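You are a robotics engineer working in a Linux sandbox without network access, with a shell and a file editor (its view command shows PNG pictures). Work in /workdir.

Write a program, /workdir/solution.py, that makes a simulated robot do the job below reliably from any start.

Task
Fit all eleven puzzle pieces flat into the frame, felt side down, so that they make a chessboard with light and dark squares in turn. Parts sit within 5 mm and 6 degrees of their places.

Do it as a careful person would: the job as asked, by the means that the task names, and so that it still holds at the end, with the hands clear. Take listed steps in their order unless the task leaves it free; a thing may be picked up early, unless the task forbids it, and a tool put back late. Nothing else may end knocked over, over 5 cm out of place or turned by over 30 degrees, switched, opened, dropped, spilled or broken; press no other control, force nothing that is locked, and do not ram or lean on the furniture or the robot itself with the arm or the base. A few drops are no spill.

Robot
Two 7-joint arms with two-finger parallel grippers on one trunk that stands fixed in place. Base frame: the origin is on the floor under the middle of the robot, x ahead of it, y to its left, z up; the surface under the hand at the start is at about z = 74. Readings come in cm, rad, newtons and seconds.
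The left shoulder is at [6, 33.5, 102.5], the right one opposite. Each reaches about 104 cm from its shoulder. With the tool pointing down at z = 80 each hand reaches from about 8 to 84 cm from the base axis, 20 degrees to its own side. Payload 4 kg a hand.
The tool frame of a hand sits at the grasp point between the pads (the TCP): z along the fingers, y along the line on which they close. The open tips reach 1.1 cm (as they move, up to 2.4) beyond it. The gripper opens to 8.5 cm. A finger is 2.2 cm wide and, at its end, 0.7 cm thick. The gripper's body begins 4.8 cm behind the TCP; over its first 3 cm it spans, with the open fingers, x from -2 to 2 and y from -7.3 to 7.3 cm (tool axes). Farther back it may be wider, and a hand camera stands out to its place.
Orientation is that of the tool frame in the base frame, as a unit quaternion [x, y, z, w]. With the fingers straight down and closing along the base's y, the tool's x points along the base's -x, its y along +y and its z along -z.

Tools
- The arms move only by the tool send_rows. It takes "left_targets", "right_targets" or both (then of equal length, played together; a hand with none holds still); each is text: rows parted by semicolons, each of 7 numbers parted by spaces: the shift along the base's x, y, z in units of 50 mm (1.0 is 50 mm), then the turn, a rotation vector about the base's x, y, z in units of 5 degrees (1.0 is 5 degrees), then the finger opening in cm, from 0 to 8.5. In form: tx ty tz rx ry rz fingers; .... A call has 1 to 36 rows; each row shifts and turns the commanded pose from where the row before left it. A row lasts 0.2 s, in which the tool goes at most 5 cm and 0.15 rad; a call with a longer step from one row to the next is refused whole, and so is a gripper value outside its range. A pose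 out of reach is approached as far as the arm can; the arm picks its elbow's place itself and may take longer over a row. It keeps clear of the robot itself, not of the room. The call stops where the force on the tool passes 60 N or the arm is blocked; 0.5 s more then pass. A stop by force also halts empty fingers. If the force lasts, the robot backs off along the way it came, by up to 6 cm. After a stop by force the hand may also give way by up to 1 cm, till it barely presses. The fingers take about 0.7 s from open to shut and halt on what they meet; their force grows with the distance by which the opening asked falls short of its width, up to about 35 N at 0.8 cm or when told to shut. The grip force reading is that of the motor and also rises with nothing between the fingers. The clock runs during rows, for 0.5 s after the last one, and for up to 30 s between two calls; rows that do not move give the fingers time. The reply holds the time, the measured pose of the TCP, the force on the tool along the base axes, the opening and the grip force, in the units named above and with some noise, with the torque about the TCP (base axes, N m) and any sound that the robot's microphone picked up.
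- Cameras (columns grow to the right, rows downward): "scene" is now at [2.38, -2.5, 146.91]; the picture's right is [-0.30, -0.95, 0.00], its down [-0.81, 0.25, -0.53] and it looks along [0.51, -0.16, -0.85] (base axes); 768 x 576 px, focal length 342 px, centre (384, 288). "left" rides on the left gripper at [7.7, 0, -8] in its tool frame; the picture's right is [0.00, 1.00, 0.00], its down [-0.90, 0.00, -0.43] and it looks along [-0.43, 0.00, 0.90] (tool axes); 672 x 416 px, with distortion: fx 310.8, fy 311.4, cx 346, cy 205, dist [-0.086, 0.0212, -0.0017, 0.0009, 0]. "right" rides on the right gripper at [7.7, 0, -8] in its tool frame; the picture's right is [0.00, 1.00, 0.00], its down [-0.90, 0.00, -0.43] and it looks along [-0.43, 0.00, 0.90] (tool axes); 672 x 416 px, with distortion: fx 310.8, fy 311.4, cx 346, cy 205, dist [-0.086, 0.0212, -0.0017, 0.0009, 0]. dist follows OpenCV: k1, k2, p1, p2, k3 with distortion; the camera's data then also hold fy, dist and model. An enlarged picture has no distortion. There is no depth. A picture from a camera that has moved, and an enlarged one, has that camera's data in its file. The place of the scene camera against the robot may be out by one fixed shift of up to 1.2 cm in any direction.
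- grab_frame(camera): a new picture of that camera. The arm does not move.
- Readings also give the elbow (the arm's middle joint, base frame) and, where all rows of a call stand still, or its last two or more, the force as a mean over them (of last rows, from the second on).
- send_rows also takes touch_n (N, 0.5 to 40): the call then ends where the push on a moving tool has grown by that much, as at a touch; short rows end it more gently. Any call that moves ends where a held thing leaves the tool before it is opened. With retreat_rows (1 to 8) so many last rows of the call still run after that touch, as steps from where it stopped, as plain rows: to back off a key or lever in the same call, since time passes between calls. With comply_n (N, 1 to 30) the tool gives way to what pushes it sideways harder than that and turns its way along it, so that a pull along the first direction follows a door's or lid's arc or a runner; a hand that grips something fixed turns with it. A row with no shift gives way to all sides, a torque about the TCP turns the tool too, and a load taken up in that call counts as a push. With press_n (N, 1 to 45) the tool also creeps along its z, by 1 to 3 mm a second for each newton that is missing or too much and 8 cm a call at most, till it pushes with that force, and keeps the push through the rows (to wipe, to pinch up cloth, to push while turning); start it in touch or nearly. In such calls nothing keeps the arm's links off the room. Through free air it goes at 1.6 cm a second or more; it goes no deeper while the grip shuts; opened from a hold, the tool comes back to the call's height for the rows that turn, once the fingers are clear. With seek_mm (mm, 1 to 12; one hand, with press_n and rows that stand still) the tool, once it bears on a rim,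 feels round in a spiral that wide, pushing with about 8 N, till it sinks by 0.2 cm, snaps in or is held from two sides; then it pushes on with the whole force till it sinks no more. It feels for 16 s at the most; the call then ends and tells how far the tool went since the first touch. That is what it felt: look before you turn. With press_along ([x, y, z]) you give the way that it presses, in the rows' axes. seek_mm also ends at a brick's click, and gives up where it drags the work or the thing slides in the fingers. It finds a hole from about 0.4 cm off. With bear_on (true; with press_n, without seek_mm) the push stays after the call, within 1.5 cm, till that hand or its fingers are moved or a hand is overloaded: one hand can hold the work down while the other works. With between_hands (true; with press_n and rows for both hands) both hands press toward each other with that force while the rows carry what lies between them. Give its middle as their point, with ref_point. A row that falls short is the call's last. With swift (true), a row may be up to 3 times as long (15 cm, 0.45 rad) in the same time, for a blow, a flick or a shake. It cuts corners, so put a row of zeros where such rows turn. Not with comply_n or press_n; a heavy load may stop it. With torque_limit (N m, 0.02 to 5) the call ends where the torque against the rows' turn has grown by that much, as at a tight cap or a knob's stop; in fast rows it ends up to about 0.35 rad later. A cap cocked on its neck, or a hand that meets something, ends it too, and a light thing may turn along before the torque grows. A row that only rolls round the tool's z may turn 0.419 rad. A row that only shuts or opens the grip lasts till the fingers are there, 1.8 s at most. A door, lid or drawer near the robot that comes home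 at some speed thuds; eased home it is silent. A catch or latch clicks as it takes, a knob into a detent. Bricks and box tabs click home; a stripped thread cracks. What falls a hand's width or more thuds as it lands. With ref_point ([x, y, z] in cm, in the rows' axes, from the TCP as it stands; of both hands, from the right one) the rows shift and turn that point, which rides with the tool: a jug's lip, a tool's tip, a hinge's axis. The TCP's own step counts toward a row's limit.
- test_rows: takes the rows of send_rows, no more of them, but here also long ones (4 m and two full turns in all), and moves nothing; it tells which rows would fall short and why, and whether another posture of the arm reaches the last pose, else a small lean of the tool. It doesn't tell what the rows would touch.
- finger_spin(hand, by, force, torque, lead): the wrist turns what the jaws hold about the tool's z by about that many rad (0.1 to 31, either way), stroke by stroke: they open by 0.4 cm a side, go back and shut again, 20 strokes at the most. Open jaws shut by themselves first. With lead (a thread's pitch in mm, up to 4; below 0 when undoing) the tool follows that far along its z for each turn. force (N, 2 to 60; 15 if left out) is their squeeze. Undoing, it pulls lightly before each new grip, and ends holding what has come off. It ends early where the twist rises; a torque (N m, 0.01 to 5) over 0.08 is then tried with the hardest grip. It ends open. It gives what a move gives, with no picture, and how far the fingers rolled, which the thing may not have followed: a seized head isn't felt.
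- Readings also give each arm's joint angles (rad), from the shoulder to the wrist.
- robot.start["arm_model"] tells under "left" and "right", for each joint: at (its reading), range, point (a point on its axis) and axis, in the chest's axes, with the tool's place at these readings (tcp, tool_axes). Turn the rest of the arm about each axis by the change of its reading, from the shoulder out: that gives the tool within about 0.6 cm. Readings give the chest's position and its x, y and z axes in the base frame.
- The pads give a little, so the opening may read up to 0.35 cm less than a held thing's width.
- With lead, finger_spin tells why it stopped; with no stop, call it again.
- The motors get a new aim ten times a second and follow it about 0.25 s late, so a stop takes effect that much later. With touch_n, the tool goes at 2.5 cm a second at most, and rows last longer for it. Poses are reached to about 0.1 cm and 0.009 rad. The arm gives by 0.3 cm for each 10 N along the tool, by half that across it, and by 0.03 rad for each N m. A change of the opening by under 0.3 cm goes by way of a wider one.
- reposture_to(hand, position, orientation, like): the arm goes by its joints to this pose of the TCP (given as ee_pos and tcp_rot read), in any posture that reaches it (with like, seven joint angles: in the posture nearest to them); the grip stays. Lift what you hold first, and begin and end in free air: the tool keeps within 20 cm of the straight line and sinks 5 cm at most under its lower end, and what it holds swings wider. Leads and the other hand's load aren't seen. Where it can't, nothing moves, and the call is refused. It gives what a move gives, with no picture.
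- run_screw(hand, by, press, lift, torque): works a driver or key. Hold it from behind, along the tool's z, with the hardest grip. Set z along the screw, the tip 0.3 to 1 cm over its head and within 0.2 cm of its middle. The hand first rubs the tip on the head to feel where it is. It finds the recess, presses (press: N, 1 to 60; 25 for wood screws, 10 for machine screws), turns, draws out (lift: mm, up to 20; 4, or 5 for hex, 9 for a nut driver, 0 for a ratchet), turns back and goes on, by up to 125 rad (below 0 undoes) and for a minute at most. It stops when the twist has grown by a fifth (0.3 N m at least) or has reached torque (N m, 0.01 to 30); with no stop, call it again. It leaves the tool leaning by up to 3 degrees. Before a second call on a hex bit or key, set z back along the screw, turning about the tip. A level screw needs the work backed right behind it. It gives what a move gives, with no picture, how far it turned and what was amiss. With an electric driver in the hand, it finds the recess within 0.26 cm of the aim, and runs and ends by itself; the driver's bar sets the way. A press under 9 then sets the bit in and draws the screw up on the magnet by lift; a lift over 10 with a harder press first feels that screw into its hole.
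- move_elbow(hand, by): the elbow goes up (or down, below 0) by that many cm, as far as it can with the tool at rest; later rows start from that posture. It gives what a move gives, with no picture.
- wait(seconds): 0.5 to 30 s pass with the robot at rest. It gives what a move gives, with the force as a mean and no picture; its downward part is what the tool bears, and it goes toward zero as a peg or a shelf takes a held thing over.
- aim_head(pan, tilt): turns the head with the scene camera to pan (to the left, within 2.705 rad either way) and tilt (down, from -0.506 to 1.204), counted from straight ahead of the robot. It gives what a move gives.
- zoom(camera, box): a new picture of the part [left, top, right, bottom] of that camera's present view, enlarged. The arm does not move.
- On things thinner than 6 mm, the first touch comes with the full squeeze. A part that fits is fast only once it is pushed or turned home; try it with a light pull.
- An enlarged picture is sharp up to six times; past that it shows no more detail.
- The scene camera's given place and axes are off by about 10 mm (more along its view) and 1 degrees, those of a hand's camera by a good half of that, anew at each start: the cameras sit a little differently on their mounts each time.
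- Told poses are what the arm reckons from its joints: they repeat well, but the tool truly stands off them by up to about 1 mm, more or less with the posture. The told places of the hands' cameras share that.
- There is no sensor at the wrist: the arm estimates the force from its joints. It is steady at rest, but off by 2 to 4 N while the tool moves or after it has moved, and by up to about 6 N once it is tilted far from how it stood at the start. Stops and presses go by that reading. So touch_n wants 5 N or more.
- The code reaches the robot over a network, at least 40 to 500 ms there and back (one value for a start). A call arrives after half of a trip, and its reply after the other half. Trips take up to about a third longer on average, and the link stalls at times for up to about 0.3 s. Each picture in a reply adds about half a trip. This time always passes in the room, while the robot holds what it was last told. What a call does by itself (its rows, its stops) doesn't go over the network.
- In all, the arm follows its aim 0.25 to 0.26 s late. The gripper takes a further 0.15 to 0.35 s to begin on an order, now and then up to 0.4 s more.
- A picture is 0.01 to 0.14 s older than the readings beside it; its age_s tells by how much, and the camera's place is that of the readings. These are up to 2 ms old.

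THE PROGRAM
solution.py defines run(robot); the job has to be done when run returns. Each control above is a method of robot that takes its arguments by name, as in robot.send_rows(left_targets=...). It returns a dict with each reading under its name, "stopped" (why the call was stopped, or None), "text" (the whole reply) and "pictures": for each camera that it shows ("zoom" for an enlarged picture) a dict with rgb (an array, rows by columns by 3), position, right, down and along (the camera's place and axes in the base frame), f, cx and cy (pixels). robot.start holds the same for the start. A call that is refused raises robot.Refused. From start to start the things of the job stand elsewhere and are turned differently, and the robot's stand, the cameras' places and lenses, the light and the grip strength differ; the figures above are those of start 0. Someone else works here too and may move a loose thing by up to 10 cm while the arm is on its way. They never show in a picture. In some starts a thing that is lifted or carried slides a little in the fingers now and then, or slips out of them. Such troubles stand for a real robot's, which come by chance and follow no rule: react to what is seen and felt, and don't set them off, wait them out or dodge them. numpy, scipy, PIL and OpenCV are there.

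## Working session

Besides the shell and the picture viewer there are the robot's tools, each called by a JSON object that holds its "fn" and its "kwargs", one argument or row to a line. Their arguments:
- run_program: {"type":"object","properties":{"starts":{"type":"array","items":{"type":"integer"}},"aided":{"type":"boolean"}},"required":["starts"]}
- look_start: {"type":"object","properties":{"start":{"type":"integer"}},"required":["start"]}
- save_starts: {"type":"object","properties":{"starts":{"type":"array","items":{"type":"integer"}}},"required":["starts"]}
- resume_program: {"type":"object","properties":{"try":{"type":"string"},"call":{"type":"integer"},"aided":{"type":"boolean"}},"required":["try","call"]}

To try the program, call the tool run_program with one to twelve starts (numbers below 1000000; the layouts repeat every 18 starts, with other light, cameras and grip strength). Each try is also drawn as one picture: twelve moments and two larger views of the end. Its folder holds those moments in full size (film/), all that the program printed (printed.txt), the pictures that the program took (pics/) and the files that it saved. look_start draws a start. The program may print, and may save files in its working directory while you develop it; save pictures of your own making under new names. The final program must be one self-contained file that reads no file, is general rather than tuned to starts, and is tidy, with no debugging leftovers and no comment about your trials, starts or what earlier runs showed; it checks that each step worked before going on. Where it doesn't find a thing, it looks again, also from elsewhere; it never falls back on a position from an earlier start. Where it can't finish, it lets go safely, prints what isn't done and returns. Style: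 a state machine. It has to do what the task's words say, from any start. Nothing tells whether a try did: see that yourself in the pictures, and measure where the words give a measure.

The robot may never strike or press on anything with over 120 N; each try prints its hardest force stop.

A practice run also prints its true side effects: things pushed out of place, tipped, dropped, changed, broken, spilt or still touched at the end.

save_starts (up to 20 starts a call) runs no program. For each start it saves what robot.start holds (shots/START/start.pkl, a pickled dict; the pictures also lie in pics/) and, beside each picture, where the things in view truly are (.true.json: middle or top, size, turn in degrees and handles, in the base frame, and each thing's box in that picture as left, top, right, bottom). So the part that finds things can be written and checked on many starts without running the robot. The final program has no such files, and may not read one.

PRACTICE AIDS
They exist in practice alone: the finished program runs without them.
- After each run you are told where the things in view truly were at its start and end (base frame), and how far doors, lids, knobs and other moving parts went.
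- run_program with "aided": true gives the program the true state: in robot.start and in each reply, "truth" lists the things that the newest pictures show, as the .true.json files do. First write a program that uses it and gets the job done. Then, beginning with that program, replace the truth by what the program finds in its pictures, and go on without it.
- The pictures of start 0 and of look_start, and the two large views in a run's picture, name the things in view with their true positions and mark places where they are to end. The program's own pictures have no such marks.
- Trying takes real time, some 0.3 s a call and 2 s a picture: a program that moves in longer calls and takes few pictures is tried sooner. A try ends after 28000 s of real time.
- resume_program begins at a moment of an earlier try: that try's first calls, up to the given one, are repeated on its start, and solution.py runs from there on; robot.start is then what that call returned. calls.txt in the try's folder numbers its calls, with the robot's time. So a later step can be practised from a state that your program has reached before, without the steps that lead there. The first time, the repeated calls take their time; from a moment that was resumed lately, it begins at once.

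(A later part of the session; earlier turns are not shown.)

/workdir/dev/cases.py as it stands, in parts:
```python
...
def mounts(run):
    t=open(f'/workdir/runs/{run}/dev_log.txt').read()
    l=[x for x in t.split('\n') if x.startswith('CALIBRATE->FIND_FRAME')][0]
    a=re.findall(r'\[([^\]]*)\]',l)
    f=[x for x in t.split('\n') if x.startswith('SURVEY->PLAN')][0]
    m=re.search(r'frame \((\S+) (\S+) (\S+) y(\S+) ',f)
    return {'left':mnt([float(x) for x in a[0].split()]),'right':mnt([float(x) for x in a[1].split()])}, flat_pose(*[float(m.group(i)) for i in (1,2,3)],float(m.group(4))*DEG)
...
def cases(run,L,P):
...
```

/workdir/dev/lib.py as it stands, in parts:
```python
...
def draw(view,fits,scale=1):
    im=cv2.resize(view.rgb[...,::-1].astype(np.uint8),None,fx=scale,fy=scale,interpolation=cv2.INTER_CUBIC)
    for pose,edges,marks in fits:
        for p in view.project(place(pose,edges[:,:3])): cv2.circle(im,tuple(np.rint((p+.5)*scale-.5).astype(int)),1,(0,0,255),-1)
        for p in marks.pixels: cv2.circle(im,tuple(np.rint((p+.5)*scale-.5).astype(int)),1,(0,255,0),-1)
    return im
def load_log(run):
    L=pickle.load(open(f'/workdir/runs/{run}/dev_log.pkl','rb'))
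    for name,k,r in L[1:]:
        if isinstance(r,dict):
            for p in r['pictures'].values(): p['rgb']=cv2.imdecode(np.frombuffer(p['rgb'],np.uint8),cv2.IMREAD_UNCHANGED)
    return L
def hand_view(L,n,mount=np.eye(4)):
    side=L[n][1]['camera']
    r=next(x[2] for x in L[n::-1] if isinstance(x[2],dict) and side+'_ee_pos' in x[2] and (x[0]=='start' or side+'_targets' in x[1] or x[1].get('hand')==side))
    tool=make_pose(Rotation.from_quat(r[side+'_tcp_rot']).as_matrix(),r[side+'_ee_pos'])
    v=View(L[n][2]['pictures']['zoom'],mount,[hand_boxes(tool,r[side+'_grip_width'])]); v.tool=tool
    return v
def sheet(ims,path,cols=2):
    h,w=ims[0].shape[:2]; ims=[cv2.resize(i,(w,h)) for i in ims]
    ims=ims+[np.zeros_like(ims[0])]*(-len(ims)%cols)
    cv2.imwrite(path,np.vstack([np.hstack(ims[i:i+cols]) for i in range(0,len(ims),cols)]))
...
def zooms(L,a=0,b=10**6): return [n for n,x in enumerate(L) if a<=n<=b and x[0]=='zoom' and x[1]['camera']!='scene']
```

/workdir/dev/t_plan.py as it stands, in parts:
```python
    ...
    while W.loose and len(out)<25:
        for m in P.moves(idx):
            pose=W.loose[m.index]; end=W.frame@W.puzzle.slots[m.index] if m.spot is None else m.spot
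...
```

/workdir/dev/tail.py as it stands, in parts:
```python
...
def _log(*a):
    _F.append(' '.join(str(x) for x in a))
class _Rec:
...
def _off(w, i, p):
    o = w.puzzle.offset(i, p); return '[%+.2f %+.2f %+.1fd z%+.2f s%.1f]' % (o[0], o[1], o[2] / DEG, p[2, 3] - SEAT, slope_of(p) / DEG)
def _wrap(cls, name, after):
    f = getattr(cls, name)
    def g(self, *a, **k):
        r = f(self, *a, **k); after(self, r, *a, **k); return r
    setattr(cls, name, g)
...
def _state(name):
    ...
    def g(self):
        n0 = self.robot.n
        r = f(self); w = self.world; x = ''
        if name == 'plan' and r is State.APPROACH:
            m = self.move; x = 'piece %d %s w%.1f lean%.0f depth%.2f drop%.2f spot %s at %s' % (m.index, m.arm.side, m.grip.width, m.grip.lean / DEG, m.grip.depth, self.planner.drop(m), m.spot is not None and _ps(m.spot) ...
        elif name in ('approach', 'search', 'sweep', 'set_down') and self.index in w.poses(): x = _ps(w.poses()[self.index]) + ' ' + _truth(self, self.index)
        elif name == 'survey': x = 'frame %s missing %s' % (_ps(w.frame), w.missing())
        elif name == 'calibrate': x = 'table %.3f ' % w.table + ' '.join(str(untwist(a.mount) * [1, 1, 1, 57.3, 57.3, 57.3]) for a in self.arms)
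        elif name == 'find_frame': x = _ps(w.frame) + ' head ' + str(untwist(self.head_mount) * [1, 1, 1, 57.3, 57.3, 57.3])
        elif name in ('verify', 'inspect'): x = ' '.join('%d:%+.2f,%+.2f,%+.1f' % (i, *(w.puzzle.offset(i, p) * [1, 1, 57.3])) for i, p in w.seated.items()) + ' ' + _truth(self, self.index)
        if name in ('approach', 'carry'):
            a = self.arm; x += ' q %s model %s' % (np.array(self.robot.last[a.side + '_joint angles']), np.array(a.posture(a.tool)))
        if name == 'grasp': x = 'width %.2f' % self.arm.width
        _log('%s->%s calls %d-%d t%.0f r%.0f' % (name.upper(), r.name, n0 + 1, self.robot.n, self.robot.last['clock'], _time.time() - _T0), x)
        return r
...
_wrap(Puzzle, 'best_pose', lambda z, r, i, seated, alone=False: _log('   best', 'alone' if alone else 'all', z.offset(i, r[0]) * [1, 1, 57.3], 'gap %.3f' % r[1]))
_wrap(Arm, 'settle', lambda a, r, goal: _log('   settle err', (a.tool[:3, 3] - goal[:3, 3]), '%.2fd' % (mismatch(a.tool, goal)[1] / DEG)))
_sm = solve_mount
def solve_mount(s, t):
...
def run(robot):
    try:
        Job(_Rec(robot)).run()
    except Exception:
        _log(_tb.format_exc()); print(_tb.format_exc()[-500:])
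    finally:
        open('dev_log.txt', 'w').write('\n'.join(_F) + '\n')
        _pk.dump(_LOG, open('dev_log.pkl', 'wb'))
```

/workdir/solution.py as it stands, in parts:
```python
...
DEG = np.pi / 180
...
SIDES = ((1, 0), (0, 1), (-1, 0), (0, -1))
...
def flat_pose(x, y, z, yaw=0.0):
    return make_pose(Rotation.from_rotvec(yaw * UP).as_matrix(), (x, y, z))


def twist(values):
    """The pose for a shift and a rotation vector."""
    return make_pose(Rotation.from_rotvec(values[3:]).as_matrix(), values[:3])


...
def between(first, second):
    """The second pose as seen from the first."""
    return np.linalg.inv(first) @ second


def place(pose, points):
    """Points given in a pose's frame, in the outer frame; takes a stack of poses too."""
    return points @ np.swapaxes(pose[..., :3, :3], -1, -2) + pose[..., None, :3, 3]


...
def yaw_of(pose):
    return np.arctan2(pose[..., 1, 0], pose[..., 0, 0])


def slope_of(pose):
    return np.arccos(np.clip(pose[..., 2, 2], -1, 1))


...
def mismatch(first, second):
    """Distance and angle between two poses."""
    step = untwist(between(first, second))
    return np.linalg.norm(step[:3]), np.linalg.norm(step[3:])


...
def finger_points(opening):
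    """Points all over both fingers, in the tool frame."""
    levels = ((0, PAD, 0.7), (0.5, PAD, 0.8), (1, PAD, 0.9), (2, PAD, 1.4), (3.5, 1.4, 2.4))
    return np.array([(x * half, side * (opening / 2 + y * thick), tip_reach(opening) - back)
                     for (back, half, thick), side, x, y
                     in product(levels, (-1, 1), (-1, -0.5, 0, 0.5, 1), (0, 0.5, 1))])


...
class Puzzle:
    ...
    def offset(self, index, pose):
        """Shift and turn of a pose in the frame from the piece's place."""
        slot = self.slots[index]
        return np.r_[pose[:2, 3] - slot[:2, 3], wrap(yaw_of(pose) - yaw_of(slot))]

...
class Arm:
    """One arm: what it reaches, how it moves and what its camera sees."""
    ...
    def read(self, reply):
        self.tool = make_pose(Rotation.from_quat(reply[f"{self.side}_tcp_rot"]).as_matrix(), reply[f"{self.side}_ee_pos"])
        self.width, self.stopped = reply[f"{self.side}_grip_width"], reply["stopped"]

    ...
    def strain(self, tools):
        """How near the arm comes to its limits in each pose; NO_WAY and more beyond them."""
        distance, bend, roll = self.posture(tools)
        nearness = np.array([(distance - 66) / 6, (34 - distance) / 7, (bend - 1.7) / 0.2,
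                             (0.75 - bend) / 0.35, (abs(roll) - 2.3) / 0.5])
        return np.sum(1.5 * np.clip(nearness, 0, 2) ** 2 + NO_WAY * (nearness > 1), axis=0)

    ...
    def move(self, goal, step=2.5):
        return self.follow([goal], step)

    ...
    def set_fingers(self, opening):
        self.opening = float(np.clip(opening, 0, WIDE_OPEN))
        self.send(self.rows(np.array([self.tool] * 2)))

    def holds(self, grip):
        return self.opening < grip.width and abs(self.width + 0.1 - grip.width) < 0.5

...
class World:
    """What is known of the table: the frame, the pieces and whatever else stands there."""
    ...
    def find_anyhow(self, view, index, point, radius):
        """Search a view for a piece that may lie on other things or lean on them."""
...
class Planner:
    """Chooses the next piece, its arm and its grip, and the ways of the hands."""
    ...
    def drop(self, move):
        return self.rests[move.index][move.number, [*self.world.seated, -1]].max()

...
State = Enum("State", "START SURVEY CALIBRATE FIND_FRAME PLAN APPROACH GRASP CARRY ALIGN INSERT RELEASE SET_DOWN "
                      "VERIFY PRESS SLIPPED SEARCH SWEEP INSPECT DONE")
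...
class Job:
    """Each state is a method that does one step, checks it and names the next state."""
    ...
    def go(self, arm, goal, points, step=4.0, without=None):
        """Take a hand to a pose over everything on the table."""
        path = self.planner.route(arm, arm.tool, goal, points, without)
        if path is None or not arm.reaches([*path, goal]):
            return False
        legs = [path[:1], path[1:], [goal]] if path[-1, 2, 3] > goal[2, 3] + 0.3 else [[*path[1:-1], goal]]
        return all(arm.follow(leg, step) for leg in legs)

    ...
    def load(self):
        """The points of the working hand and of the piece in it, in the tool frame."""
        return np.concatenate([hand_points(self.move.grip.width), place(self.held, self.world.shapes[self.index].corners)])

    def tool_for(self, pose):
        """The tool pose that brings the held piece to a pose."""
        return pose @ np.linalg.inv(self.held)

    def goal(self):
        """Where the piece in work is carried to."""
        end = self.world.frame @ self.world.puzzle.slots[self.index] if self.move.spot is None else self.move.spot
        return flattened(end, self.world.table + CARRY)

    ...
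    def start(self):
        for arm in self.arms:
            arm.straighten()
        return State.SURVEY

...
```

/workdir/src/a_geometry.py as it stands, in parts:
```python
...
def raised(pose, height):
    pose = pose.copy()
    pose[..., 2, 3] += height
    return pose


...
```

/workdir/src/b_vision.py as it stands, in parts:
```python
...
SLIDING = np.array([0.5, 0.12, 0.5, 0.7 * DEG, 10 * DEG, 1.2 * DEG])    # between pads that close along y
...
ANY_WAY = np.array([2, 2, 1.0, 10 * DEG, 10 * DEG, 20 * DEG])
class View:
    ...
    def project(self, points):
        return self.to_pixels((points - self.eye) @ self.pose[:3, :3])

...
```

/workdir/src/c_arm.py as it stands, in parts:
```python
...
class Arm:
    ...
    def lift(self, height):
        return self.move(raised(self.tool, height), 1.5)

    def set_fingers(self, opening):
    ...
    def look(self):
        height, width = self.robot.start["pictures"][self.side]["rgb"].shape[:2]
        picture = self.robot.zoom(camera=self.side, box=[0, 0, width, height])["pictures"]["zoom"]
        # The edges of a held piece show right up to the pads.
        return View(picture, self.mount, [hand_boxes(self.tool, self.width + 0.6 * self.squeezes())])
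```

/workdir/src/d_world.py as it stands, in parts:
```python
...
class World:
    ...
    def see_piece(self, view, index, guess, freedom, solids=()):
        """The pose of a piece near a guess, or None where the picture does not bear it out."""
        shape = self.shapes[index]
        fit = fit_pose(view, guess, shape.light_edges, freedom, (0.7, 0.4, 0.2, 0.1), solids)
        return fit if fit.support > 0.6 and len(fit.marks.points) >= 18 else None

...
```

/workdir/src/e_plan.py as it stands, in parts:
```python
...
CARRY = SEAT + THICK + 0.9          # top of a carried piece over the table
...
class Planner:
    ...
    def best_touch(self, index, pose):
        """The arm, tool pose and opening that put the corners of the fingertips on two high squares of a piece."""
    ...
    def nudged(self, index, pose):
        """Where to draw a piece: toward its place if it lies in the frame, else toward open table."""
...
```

```bash
cd /workdir && sed -i 's/for m in P.moves(idx):/for m in P.moves(list(W.loose),idx):/' dev/t_plan.py && cat > dev/drop.py <<'E'


# ===== development: deliberate drops, to practise the recovery =====
_carry = Job.carry
_dropped = set()
def _dropping(self):
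    w, arm = self.world, self.arm
    if self.move.spot is not None or self.index in _dropped: return _carry(self)
    _dropped.add(self.index)
    rng = np.random.default_rng(int(abs(self.robot.start['left_ee_pos'][0]) * 100 + self.robot.start['pictures']['scene']['rgb'][::50, ::50].sum()) + self.index)
    kind = ('loose', 'rim', 'slot', 'board', 'slot', 'rim', 'board', 'slot', 'board', 'slot', 'slot')[len(_dropped) - 1]
    for _ in range(12):
        g = self.goal(); yaw = yaw_of(g) + rng.uniform(-40, 40) * DEG; z = g[2, 3]; tilt = rng.uniform(-15, 15) * DEG
        if kind == 'loose':
            others = sorted(w.loose.values(), key=lambda p: np.linalg.norm(p[:2, 3] - arm.tool[:2, 3]))
            xy = others[rng.integers(3)][:2, 3] + rng.uniform(-2.5, 2.5, 2); yaw = yaw_of(arm.tool @ self.held) + rng.uniform(-40, 40) * DEG
        elif kind == 'rim':
            n = np.array(SIDES[rng.integers(4)]); xy = place(w.frame, np.r_[n * rng.uniform(7, 11) + n[::-1] * rng.uniform(-8, 8), 0][None])[0, :2]
        elif kind == 'board':
            xy = place(w.frame, np.r_[rng.uniform(-6, 6, 2), 0][None])[0, :2]
        else:
            a = rng.uniform(0, 6.28); xy = g[:2, 3] + rng.uniform(0.2, 0.8) * np.array([np.cos(a), np.sin(a)]); yaw = yaw_of(g) + rng.uniform(-4, 4) * DEG; tilt = 0; z -= 0.3
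        tool = self.tool_for(flat_pose(*xy, z + 4 * abs(np.sin(tilt)), yaw)) @ twist([0, 0, 0, 0, tilt, 0])
        if arm.strain(tool) < 50 and self.go(arm, tool, self.load(), 2.5, self.index): break
        if not arm.holds(self.move.grip): return State.SLIPPED
    _log('DROP', kind, self.index, _off(w, self.index, between(w.frame, arm.tool @ self.held)))
    arm.set_fingers(self.move.grip.width + 0.5); arm.set_fingers(self.move.grip.width - 1.3)
    return State.SLIPPED
Job.carry = _dropping
E
python - <<'E'
p='/workdir/dev/tail.py'; s=open(p).read()
s=s.replace("""        if name == 'grasp':""","""        if r is State.NUDGE: x = 'piece %d' % self.index
        if name == 'grasp':""")
s=s.replace("""_wrap(Arm, 'settle', lambda a, r, goal: _log('   settle err', (a.tool[:3, 3] - goal[:3, 3]), '%.2fd' % (mismatch(a.tool, goal)[1] / DEG)))
""","""_wrap(Planner, 'nudged', lambda z, r, i, p: _log('   nudged', i, _off(z.world, i, between(z.world.frame, p)), '->', _off(z.world, i, between(z.world.frame, r))))
_SNAP = []
_look = Arm.look
def _looking(a):
    v = _look(a); j = _JOB[0]; w = j.world
    _SNAP.append(dict(n=a.robot.n, side=a.side, mount=a.mount, tool=a.tool, solids=v.solids, table=w.table, frame=w.frame, loose=dict(w.loose), seated=dict(w.seated), index=j.index, held=j.held, gripped=j.gripped, last_seen=j.last_seen, grip=j.move and tuple(j.move.grip)))
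    return v
Arm.look = _looking
_JOB = []
""")
s=s.replace("        Job(_Rec(robot)).run()\n","        _JOB.append(Job(_Rec(robot))); _JOB[0].run()\n")
s=s.replace("        _pk.dump(_LOG, open('dev_log.pkl', 'wb'))","        _pk.dump(_LOG, open('dev_log.pkl', 'wb')); _pk.dump((_SNAP, _JOB[0].world.clutter.astype(np.float16), _JOB[0].world.table_top), open('dev_snap.pkl', 'wb'))")
open(p,'w').write(s)
E
cat > build.sh <<'E'
#!/bin/bash
# ./build.sh dev|drop|final
cd /workdir; cat src/[a-y]_*.py > solution.py
if [ "$1" != final ]; then cat dev/tail.py >> solution.py; fi
if [ "$1" = drop ]; then cat dev/drop.py >> solution.py; fi
python -m py_compile solution.py && wc -l solution.py
E
./build.sh drop; python -m pyflakes solution.py 2>&1 | head; cat > tmp/t2.py <<'E'
exec(open('/workdir/dev/lib.py').read()); exec(open('/workdir/dev/cases.py').read())
W=World()
for run,n,i,pt in (('007_start2',244,3,(48,1.5)),('007_start6',160,3,(72,-12))):
    L=load_log(run); M,fr=mounts(run); W.frame=fr; W.table=fr[2,3]
    n=zooms(L,n-2)[0]; v=hand_view(L,n,M[L[n][1]['camera']])
    cs=[c for c in cases(run,L,W.puzzle) if c['n']>n]; W.seated=cs[0]['seated']
    if run[-1]=='6': pt=(fr@W.puzzle.slots[3])[:2,3]
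    t=time.time(); p=W.find_anyhow(v,i,np.array(pt),12); print(n,p[:3,3],yaw_of(p)/DEG,slope_of(p)/DEG,time.time()-t)
class R: pass
r=R(); r.start=L[0][2]; arms=[Arm(r,'left'),Arm(r,'right')]; P=Planner(W,arms); W.loose[3]=p; W.table_top[:]=True
a,t,o=P.best_touch(3,p); print(a.side,t,o); print(place(between(p,t),finger_points(o)[[12,13,14,27,28,29]])); g=P.nudged(3,p); print(W.puzzle.offset(3,between(fr,g)),W.puzzle.offset(3,between(fr,p)))
E
python tmp/t2.py
```

```text
1825 solution.py
python3.13: No module named pyflakes
244 [46.955  1.244 75.75 ] -101.10207251508089 0.00030633346077944265 0.10717105865478516
160 [81.672 -9.942 76.672] -19.64370028289314 1.7319217277957215 0.8305268287658691
right [[  0.799  -0.337   0.499  82.47 ]
 [ -0.285  -0.942  -0.178 -10.227]
 [  0.53    0.     -0.848  79.03 ]
 [  0.      0.      0.      1.   ]] 5.298745221535187
[[ 2.839  2.674  1.214]
 [ 2.839  3.024  1.207]
 [ 2.839  3.374  1.2  ]
 [ 2.837 -2.624  1.322]
 [ 2.837 -2.974  1.329]
 [ 2.836 -3.324  1.337]]
[0. 0. 0.] [-1.368  0.432 -0.154]
```

```bash
cd /workdir && grep -A9 "file 3 \[-1.36" runs/007_start6/dev_log.txt | cut -c1-150; cat >> tmp/t2.py <<'E'
ims=[]
for n in (160,zooms(L,161)[0]):
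    v=hand_view(L,n,M[L[n][1]['camera']]); f=W.see_piece(v,3,p,ANY_WAY); print(f.pose[:3,3],slope_of(f.pose)/DEG,f.support,f.spread)
    im=draw(v,[(f.pose,W.shapes[3].edges,f.marks)],3); c=(v.project(p[None,:3,3])[0]*3).astype(int); ims.append(im[max(c[1]-300,0):c[1]+300,max(c[0]-330,0):c[0]+330])
sheet(ims,'tmp/a.png')
E
python tmp/t2.py | tail -2
```

```text
   file 3 [-1.36 +0.44 -8.6d z+0.22 s9.6] False
SEARCH->PLAN calls 158-160 t246 r298 (81.69 -9.96 76.85 y-19.4 s9.6) 
PLAN->APPROACH calls 161-160 t246 r299 piece 3 right w1.9 lean31 depth0.78 drop0.00 spot False at (81.69 -9.96 76.85 y-19.4 s9.6)
APPROACH->GRASP calls 161-164 t250 r303 (81.69 -9.93 76.73 y-19.7 s3.9)  q [ 0.38  1.17 -0.09  0.62  0.36  1.08 -0.88] model [70.26  1.08 -0.85]
   settle err [-0.01  0.04  0.01] 0.47d
GRASP->CARRY calls 165-171 t261 r313 width 1.91
CARRY->ALIGN calls 172-173 t263 r315  q [ 0.41  1.09 -0.01  0.95  0.48  0.7  -0.91] model [65.79  0.71 -0.91]
   both 174 [+0.07 +0.06 +0.4d z+2.63 s0.2] inhand [ 0.07  0.02 -0.06  0.19  0.05  0.11] board (77.80 -5.61 73.97 y-10.7 s0.1)
   best alone [-0.12  0.12  0.02] gap 0.215
   settle err [-0.01 -0.09 -0.05] 0.48d
[81.67  -9.939 76.612] 0.5412733887964726 1.0 [0.016 0.018 0.175 0.052 0.122 0.005]
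[81.689 -9.927 76.695] 1.4363349981129345 1.0 [0.04  0.015 0.185 0.042 0.096 0.01 ]
```

View /workdir/tmp/a.png

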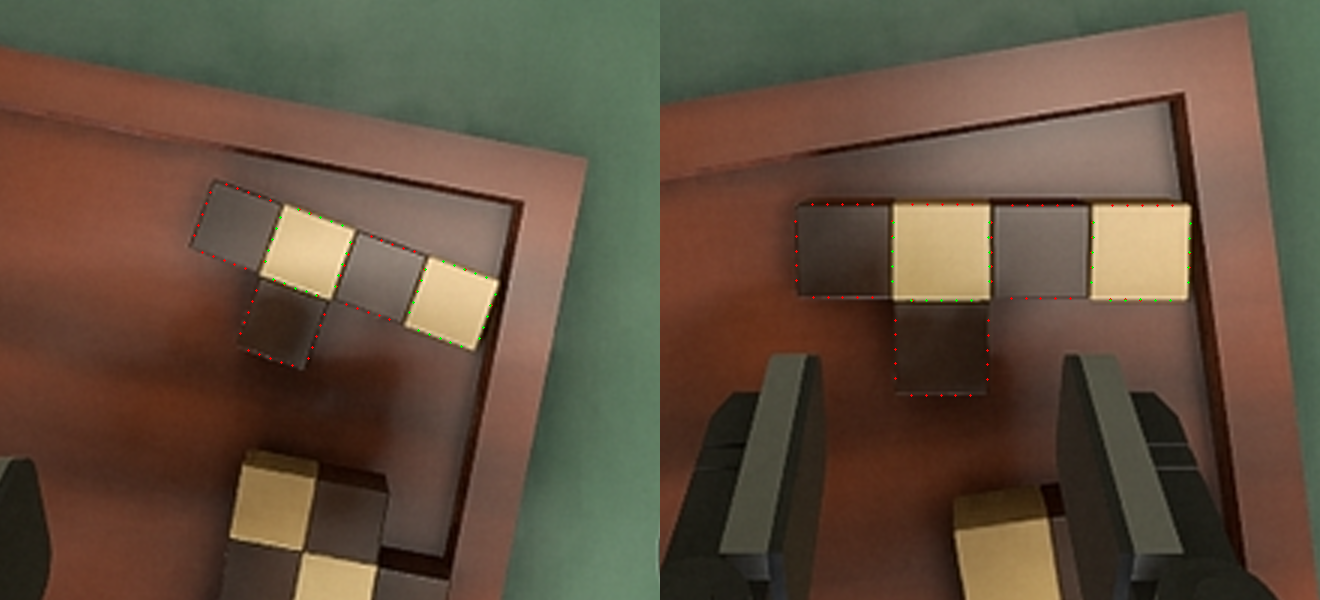

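{"fn": "run_program", "kwargs": {
  "starts": [0],
  "aided": true
}}

```text
start 0: the program ran to its end; ended at 864 s after 585 calls; force stops 0; side effects: none; picture: runs/008_start0/film.png
truly, at the start (base frame, cm): puzzle frame middle [48.7, -12.0, 74.8], turned -90.0 degrees; puzzle piece middle [32.5, -1.5, 74.9], turned 86.0 degrees; puzzle piece middle [57.8, -40.7, 74.9], turned 13.0 degrees; puzzle piece middle [71.8, -16.3, 74.9], turned 116.0 degrees; puzzle piece middle [69.1, 5.9, 74.9], turned -149.0 degrees; puzzle piece middle [31.3, -35.9, 74.9], turned -59.0 degrees; puzzle piece middle [42.4, 18.3, 74.9], turned -68.0 degrees; puzzle piece middle [57.4, 25.7, 74.9], turned 13.0 degrees; puzzle piece middle [42.7, -50.9, 74.9], turned 146.0 degrees; puzzle piece middle [32.2, 8.3, 74.9], turned -91.0 degrees; puzzle piece middle [32.0, -21.9, 74.9], turned -127.0 degrees; puzzle piece middle [41.3, 7.4, 74.9], turned -63.0 degrees; trackball ball middle [44.3, -39.1, 76.5], turned 152.0 degrees; small dish middle [44.3, -39.1, 75.1], turned -116.0 degrees
truly, at the end (base frame, cm): puzzle frame middle [48.7, -12.0, 74.8], turned -90.0 degrees; puzzle piece middle [44.7, -6.0, 75.7], turned -90.0 degrees; puzzle piece middle [43.7, -8.9, 75.7], turned -90.0 degrees; puzzle piece middle [42.6, -13.9, 75.7], turned -90.0 degrees; puzzle piece middle [44.6, -18.1, 75.7], turned -90.0 degrees; puzzle piece middle [46.7, -16.0, 75.7], turned -92.0 degrees; puzzle piece middle [47.6, -12.0, 75.7], turned -91.0 degrees; puzzle piece middle [49.7, -7.1, 75.7], turned -91.0 degrees; puzzle piece middle [51.7, -17.1, 75.7], turned -90.0 degrees; puzzle piece middle [53.7, -7.1, 75.7], turned -90.0 degrees; puzzle piece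 middle [53.8, -11.0, 75.7], turned -89.0 degrees; puzzle piece middle [54.8, -16.1, 75.7], turned -90.0 degrees; trackball ball middle [44.3, -39.1, 76.5], turned 152.0 degrees; small dish middle [44.3, -39.1, 75.1], turned -116.0 degrees; new gear middle [44.7, -66.0, 76.0], turned -90.0 degrees; gear cover middle [34.7, -70.0, 75.3], turned -90.0 degrees
Piece L./DL/LD/D. slipped in the fingers or out of them.
Piece L./DL/LD/D. is in place, 1 of 11.
Piece LDL/DL./L.. slipped in the fingers or out of them.
Piece LDL/DL./L.. is in place, 2 of 11.
Piece LDLD/DL.. slipped in the fingers or out of them.
Piece LDLD/DL.. is in place, 3 of 11.
Piece .DL/DLD/..L slipped in the fingers or out of them.
Piece .DL/DLD/..L is in place, 4 of 11.
Piece LD/DL/L./D. slipped in the fingers or out of them.
Piece LD/DL/L./D. is in place, 5 of 11.
Piece .D/DL/.D/.L slipped in the fingers or out of them.
Piece .D/DL/.D/.L is in place, 6 of 11.
Piece .D./DLD/.DL slipped in the fingers or out of them.
Piece .D./DLD/.DL is in place, 7 of 11.
Piece .DL/.LD/LD. slipped in the fingers or out of them.
Piece .DL/.LD/LD. is in place, 8 of 11.
Piece .D./DL./LDL slipped in the fingers or out of them.
Piece .D./DL./LDL is in place, 9 of 11.
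Piece .L.L/LDLD slipped in the fingers or out of them.
Piece .L.L/LDLD is in place, 10 of 11.
Piece LD/DL/.D slipped in the fingers or out of them.
Piece LD/DL/.D is in place, 11 of 11.
All eleven pieces lie in the frame.
```

```bash
cd /workdir
grep -E "DROP|file|SEARCH->|APPROACH->|NUDGE|nudged|!!|#|SWEEP|SURVEY|Trace" runs/008_start0/dev_log.txt | sed -E 's/ q \[.*//; s/the force on the tool changed.*/touch/; s/calls //; s/ t[0-9]+ r[0-9]+//' | cut -c1-150 | tail -n +7
```

```text
APPROACH->GRASP 67-70 (32.64 -1.39 75.79 y85.9 s0.0) truth [32.5, -1.5, 74.9] y86.0 t0
DROP loose 0 [+15.66 -11.37 -174.4d z+3.34 s10.2]
   file 0 [+15.62 -11.36 -175.4d z+0.94 s1.5] False
SEARCH->PLAN 84-86 (33.56 -21.80 77.53 y95.0 s1.5) truth [33.4, -21.9, 76.7] y95.0 t0
APPROACH->GRASP 87-90 (33.48 -21.78 77.70 y95.1 s0.7) truth [33.4, -21.9, 76.7] y95.0 t0
   file 0 [+0.08 -0.01 -0.4d z+0.14 s1.1] True
APPROACH->GRASP 115-120 (32.14 8.31 75.79 y-90.1 s0.0) truth [32.2, 8.3, 74.9] y-91.0 t0
DROP rim 8 [-2.19 +3.30 -30.8d z+2.97 s2.9]
   file 8 [-1.73 +5.08 -17.8d z+0.83 s31.2] False
SEARCH->PLAN 134-136 (58.79 -5.22 77.42 y-107.4 s31.2) truth [58.3, -5.2, 76.7] y-108.0 t31
APPROACH->GRASP 137-140 (58.81 -5.30 77.55 y-107.6 s31.4) truth [58.3, -5.2, 76.7] y-108.0 t31
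   file 8 [+0.06 -0.06 -0.3d z+0.07 s1.6] True
APPROACH->GRASP 165-168 (41.24 7.40 75.79 y-63.3 s0.0) truth [41.3, 7.4, 74.9] y-63.0 t0
DROP slot 10 [+0.11 -0.80 -0.5d z+2.40 s0.0]
   file 10 [+0.05 -0.77 +1.5d z-0.09 s5.5] False
SEARCH->PLAN 182-184 (53.98 -16.07 76.50 y-88.1 s5.5) truth [54.0, -16.1, 75.7] y-88.0 t0
PLAN->NUDGE 185-184 piece 10
   nudged 10 [+0.05 -0.77 +1.5d z-0.09 s5.5] -> [+0.00 -0.00 +0.0d z-0.09 s5.5]
   # 188 send_rows z78.81 F [-1.7, -1.0, 0.2] g 5.32 stopped in row 10 (right hand): touch
NUDGE->VERIFY 185-190 
   file 10 [+0.08 +0.12 -0.5d z+0.01 s0.8] True
APPROACH->GRASP 192-197 (42.76 -50.92 75.79 y146.9 s0.0) truth [42.7, -50.9, 74.9] y146.0 t0
DROP board 7 [-10.77 +2.12 -29.9d z+2.87 s3.4]
   file 7 [-10.82 +2.03 -29.8d z+1.61 s6.6] False
SEARCH->PLAN 213-215 (53.71 -6.13 78.20 y-119.4 s6.6) truth [53.7, -6.2, 77.5] y-120.0 t0
APPROACH->GRASP 216-219 (53.73 -6.19 78.43 y-119.5 s0.2) truth [53.7, -6.2, 77.5] y-120.0 t0
   file 7 [-0.03 +0.01 -0.1d z+0.05 s0.1] True
APPROACH->GRASP 240-245 (31.23 -36.01 75.79 y-58.1 s0.0) truth [31.3, -35.9, 74.9] y-59.0 t0
DROP slot 4 [-0.42 -0.18 -3.7d z+2.40 s0.2]
   file 4 [-0.35 -0.15 -2.1d z-0.04 s3.2] False
SEARCH->PLAN 261-263 (46.54 -15.64 76.55 y-91.7 s3.2) truth [46.6, -15.7, 75.7] y-92.0 t0
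PLAN->NUDGE 264-263 piece 4
   nudged 4 [-0.35 -0.15 -2.1d z-0.04 s3.2] -> [-0.00 +0.00 +0.0d z-0.04 s3.2]
   # 267 send_rows z78.82 F [-1.1, 1.1, 1.3] g 5.32 stopped in row 10 (right hand): touch
   # 269 send_rows z78.80 F [0.8, 0.2, -0.1] g 5.32 stopped in row 2 (right hand): the held thing left the tool; the commanded pose is now the measure
NUDGE->VERIFY 264-269 
   file 4 [-0.18 -0.08 -0.8d z+0.04 s0.2] True
APPROACH->GRASP 271-278 (69.19 5.95 75.79 y-148.9 s0.0) truth [69.1, 5.9, 74.9] y-149.0 t0
DROP rim 3 [-6.14 -6.93 +27.7d z+3.23 s5.1]
   file 3 [-6.15 -8.07 +38.6d z+0.51 s16.2] False
SEARCH->PLAN 292-294 (36.66 -11.87 77.10 y-50.9 s16.2) truth [36.9, -11.8, 75.8] y-55.0 t19
APPROACH->PLAN 295-297 (36.78 -11.81 76.80 y-54.4 s17.3) truth [36.9, -11.8, 75.8] y-55.0 t19
APPROACH->GRASP 298-301 (36.77 -11.79 76.81 y-54.9 s18.3) truth [36.9, -11.8, 75.8] y-55.0 t19
   file 3 [+0.05 -0.03 +0.2d z+0.11 s0.5] True
APPROACH->GRASP 322-325 (57.45 25.70 75.79 y13.4 s0.0) truth [57.4, 25.7, 74.9] y13.0 t0
DROP board 6 [+9.17 -3.57 +28.9d z+2.97 s11.0]
   file 6 [+9.35 -3.38 +26.6d z+1.79 s13.6] False
SEARCH->PLAN 339-341 (46.45 -16.22 78.38 y-62.9 s13.6) truth [46.3, -16.3, 77.5] y-62.0 t0
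APPROACH->PLAN 342-346 (46.34 -16.43 78.53 y-61.4 s1.9) truth [46.3, -16.3, 77.5] y-62.0 t0
APPROACH->GRASP 347-350 (46.26 -16.35 78.42 y-61.9 s0.4) truth [46.3, -16.3, 77.5] y-62.0 t0
   file 6 [+0.04 -0.02 -0.1d z+0.12 s0.0] True
APPROACH->GRASP 375-378 (57.82 -40.76 75.79 y13.2 s0.0) truth [57.8, -40.7, 74.9] y13.0 t0
DROP slot 1 [-0.65 +0.21 -3.3d z+2.41 s0.3]
   file 1 [+0.59 -0.55 -9.9d z+1.18 s17.4] False
SEARCH->PLAN 392-394 (43.16 -9.58 77.77 y-99.5 s17.4) truth [43.1, -9.4, 76.6] y-99.0 t16
APPROACH->PLAN 395-399 (43.19 -9.56 77.60 y-98.7 s17.2) truth [43.1, -9.4, 76.6] y-99.0 t16
APPROACH->GRASP 400-403 (43.19 -9.60 77.53 y-98.6 s16.6) truth [43.1, -9.4, 76.6] y-99.0 t16
   file 1 [+0.01 -0.04 +0.1d z+0.18 s1.0] True
APPROACH->GRASP 425-428 (32.07 -21.86 75.79 y-126.1 s0.0) truth [32.0, -21.9, 74.9] y-127.0 t0
DROP board 9 [+5.74 -2.83 +27.2d z+3.06 s6.6]
   file 9 [+5.52 -2.50 +25.5d z+1.61 s8.7] False
SEARCH->PLAN 442-444 (51.33 -16.41 78.20 y-64.0 s8.7) truth [51.2, -16.5, 77.5] y-64.0 t0
APPROACH->GRASP 445-450 (51.21 -16.53 78.13 y-64.4 s7.2) truth [51.2, -16.5, 77.5] y-64.0 t0
   file 9 [+0.04 -0.02 -0.1d z-0.00 s1.1] True
APPROACH->GRASP 470-473 (71.77 -16.23 75.79 y116.3 s0.0) truth [71.8, -16.3, 74.9] y116.0 t0
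DROP slot 2 [+0.44 -0.39 -1.2d z+2.30 s0.4]
   file 2 [+0.11 -1.47 +2.5d z+0.85 s54.6] False
SEARCH->PLAN 487-489 (41.21 -14.17 77.44 y-87.1 s54.6) truth [42.0, -14.1, 77.0] y-88.0 t55
APPROACH->GRASP 490-495 (41.40 -14.10 77.46 y-87.6 s55.5) truth [42.0, -14.1, 77.0] y-88.0 t55
   file 2 [-0.18 -0.06 -0.6d z+0.07 s1.1] True
APPROACH->GRASP 520-525 (42.38 18.27 75.79 y-67.5 s0.0) truth [42.4, 18.3, 74.9] y-68.0 t0
DROP slot 5 [-0.22 -0.05 -0.8d z+2.39 s0.4]
   file 5 [+0.41 +0.23 +0.7d z+1.44 s24.1] False
SEARCH->PLAN 539-541 (47.92 -12.41 78.03 y-88.9 s24.1) truth [47.8, -12.1, 77.2] y-91.0 t27
APPROACH->GRASP 542-548 (48.00 -12.40 78.24 y-89.6 s25.7) truth [47.8, -12.1, 77.2] y-91.0 t27
   # 568 send_rows z80.05 F [-0.8, -0.3, 1.1] g 3.96 stopped in row 7 (right hand): touch
   file 5 [-0.16 -0.06 -0.6d z+0.22 s1.7] True
   file 0 [-0.02 -0.02 -0.0d z+0.14 s0.7] True
   file 8 [+0.07 +0.01 +0.3d z+0.07 s0.4] True
   file 10 [+0.04 +0.06 +0.3d z+0.04 s1.5] True
   file 7 [+0.06 +0.01 -0.1d z+0.06 s0.5] True
   file 4 [+0.02 -0.02 -1.8d z+0.00 s0.2] True
   file 3 [+0.08 -0.07 +0.5d z-0.05 s1.6] True
   file 6 [+0.08 -0.05 -0.6d z+0.17 s0.2] True
   file 1 [-0.10 +0.01 -0.2d z+0.10 s0.6] True
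   file 9 [+0.05 +0.04 +1.0d z+0.10 s0.5] True
   file 2 [-0.12 -0.05 -0.1d z+0.10 s0.2] True
   file 5 [-0.02 -0.08 -0.6d z+0.14 s0.9] True
```

View /workdir/runs/008_start0/film.png

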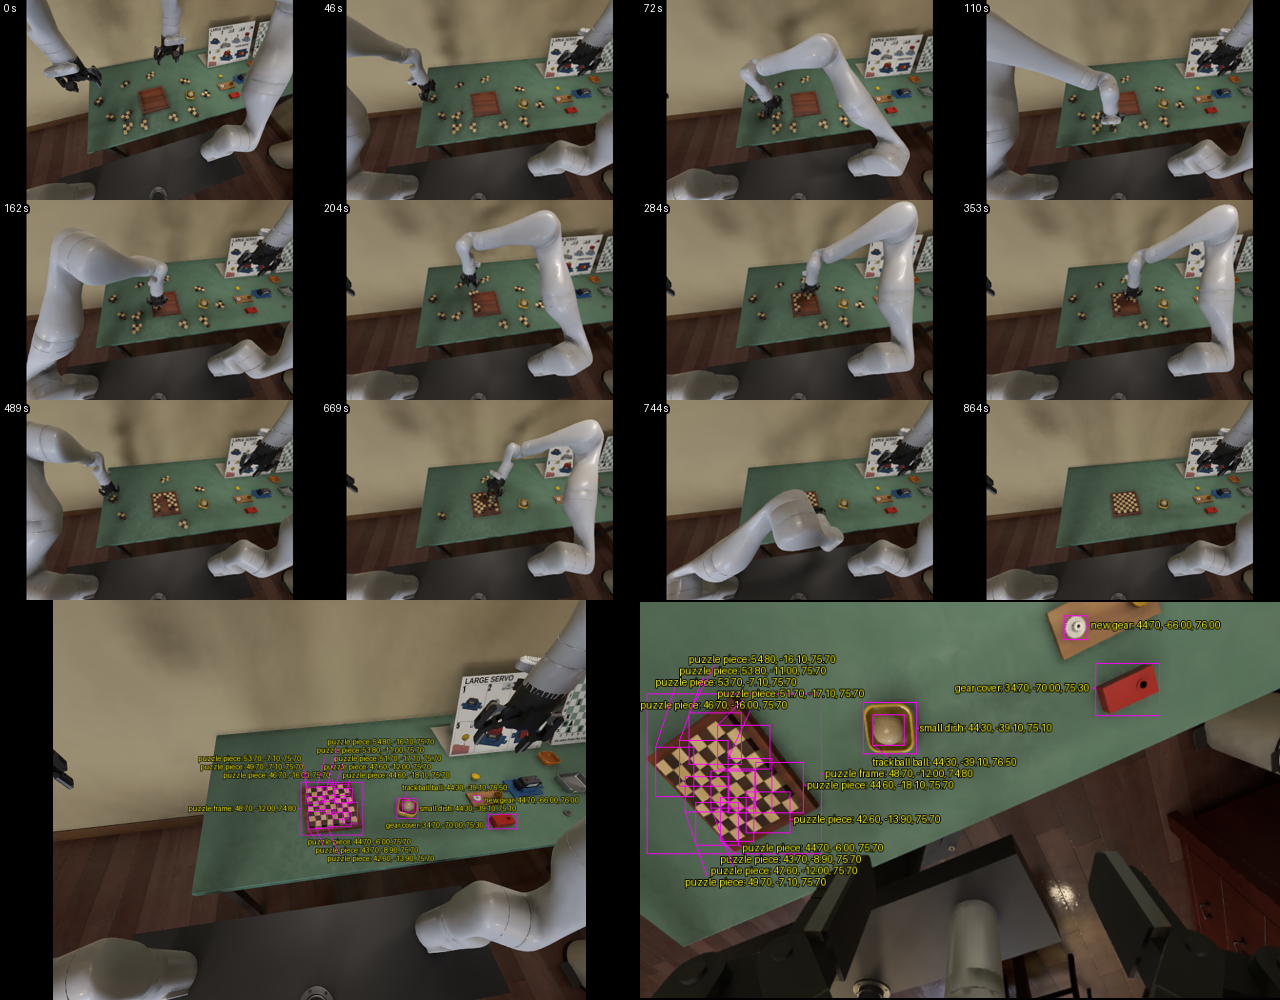

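```bash
cd /workdir && python - <<'E'
p='src/c_arm.py'; s=open(p).read()
s=s.replace("""        return self.move(raised(self.tool, height), 1.5)
""","""        \"\"\"Go straight up, and on where the way ends because a thing has left the fingers.\"\"\"
        goal = raised(self.tool, height)
        return self.move(goal, 1.5) or "left the tool" in str(self.stopped) and self.move(goal, 1.5)
""")
open(p,'w').write(s)
E
./build.sh dev
cat > dev/brief.sh <<'E'
#!/bin/bash
# unusual events of runs
for r in "$@"; do echo "== $r"; grep -E "DROP|SEARCH->|APPROACH->(PLAN|SEARCH)|GRASP->S|INSERT->[^R]|ALIGN->[^I]|CARRY->S[^E]|SET_DOWN->|VERIFY->[^P]|False|NUDGE|nudged|!!|#|SWEEP|SURVEY->|CALIBRATE->|Trace|Error|INSPECT" /workdir/runs/$r/dev_log.txt | grep -v "^PLAN->APPROACH" | sed -E 's/ q \[.*//; s/the force on the tool changed.*/touch/; s/the held thing left.*/left/; s/calls //; s/ t[0-9]+ r[0-9]+//; s/^(INSPECT->\S+ \S+).*/\1/; s/ +/ /g' | grep -v "g 0.0 stopped" | cut -c1-140; done
E
chmod +x dev/brief.sh
```

```text
1798 solution.py
```

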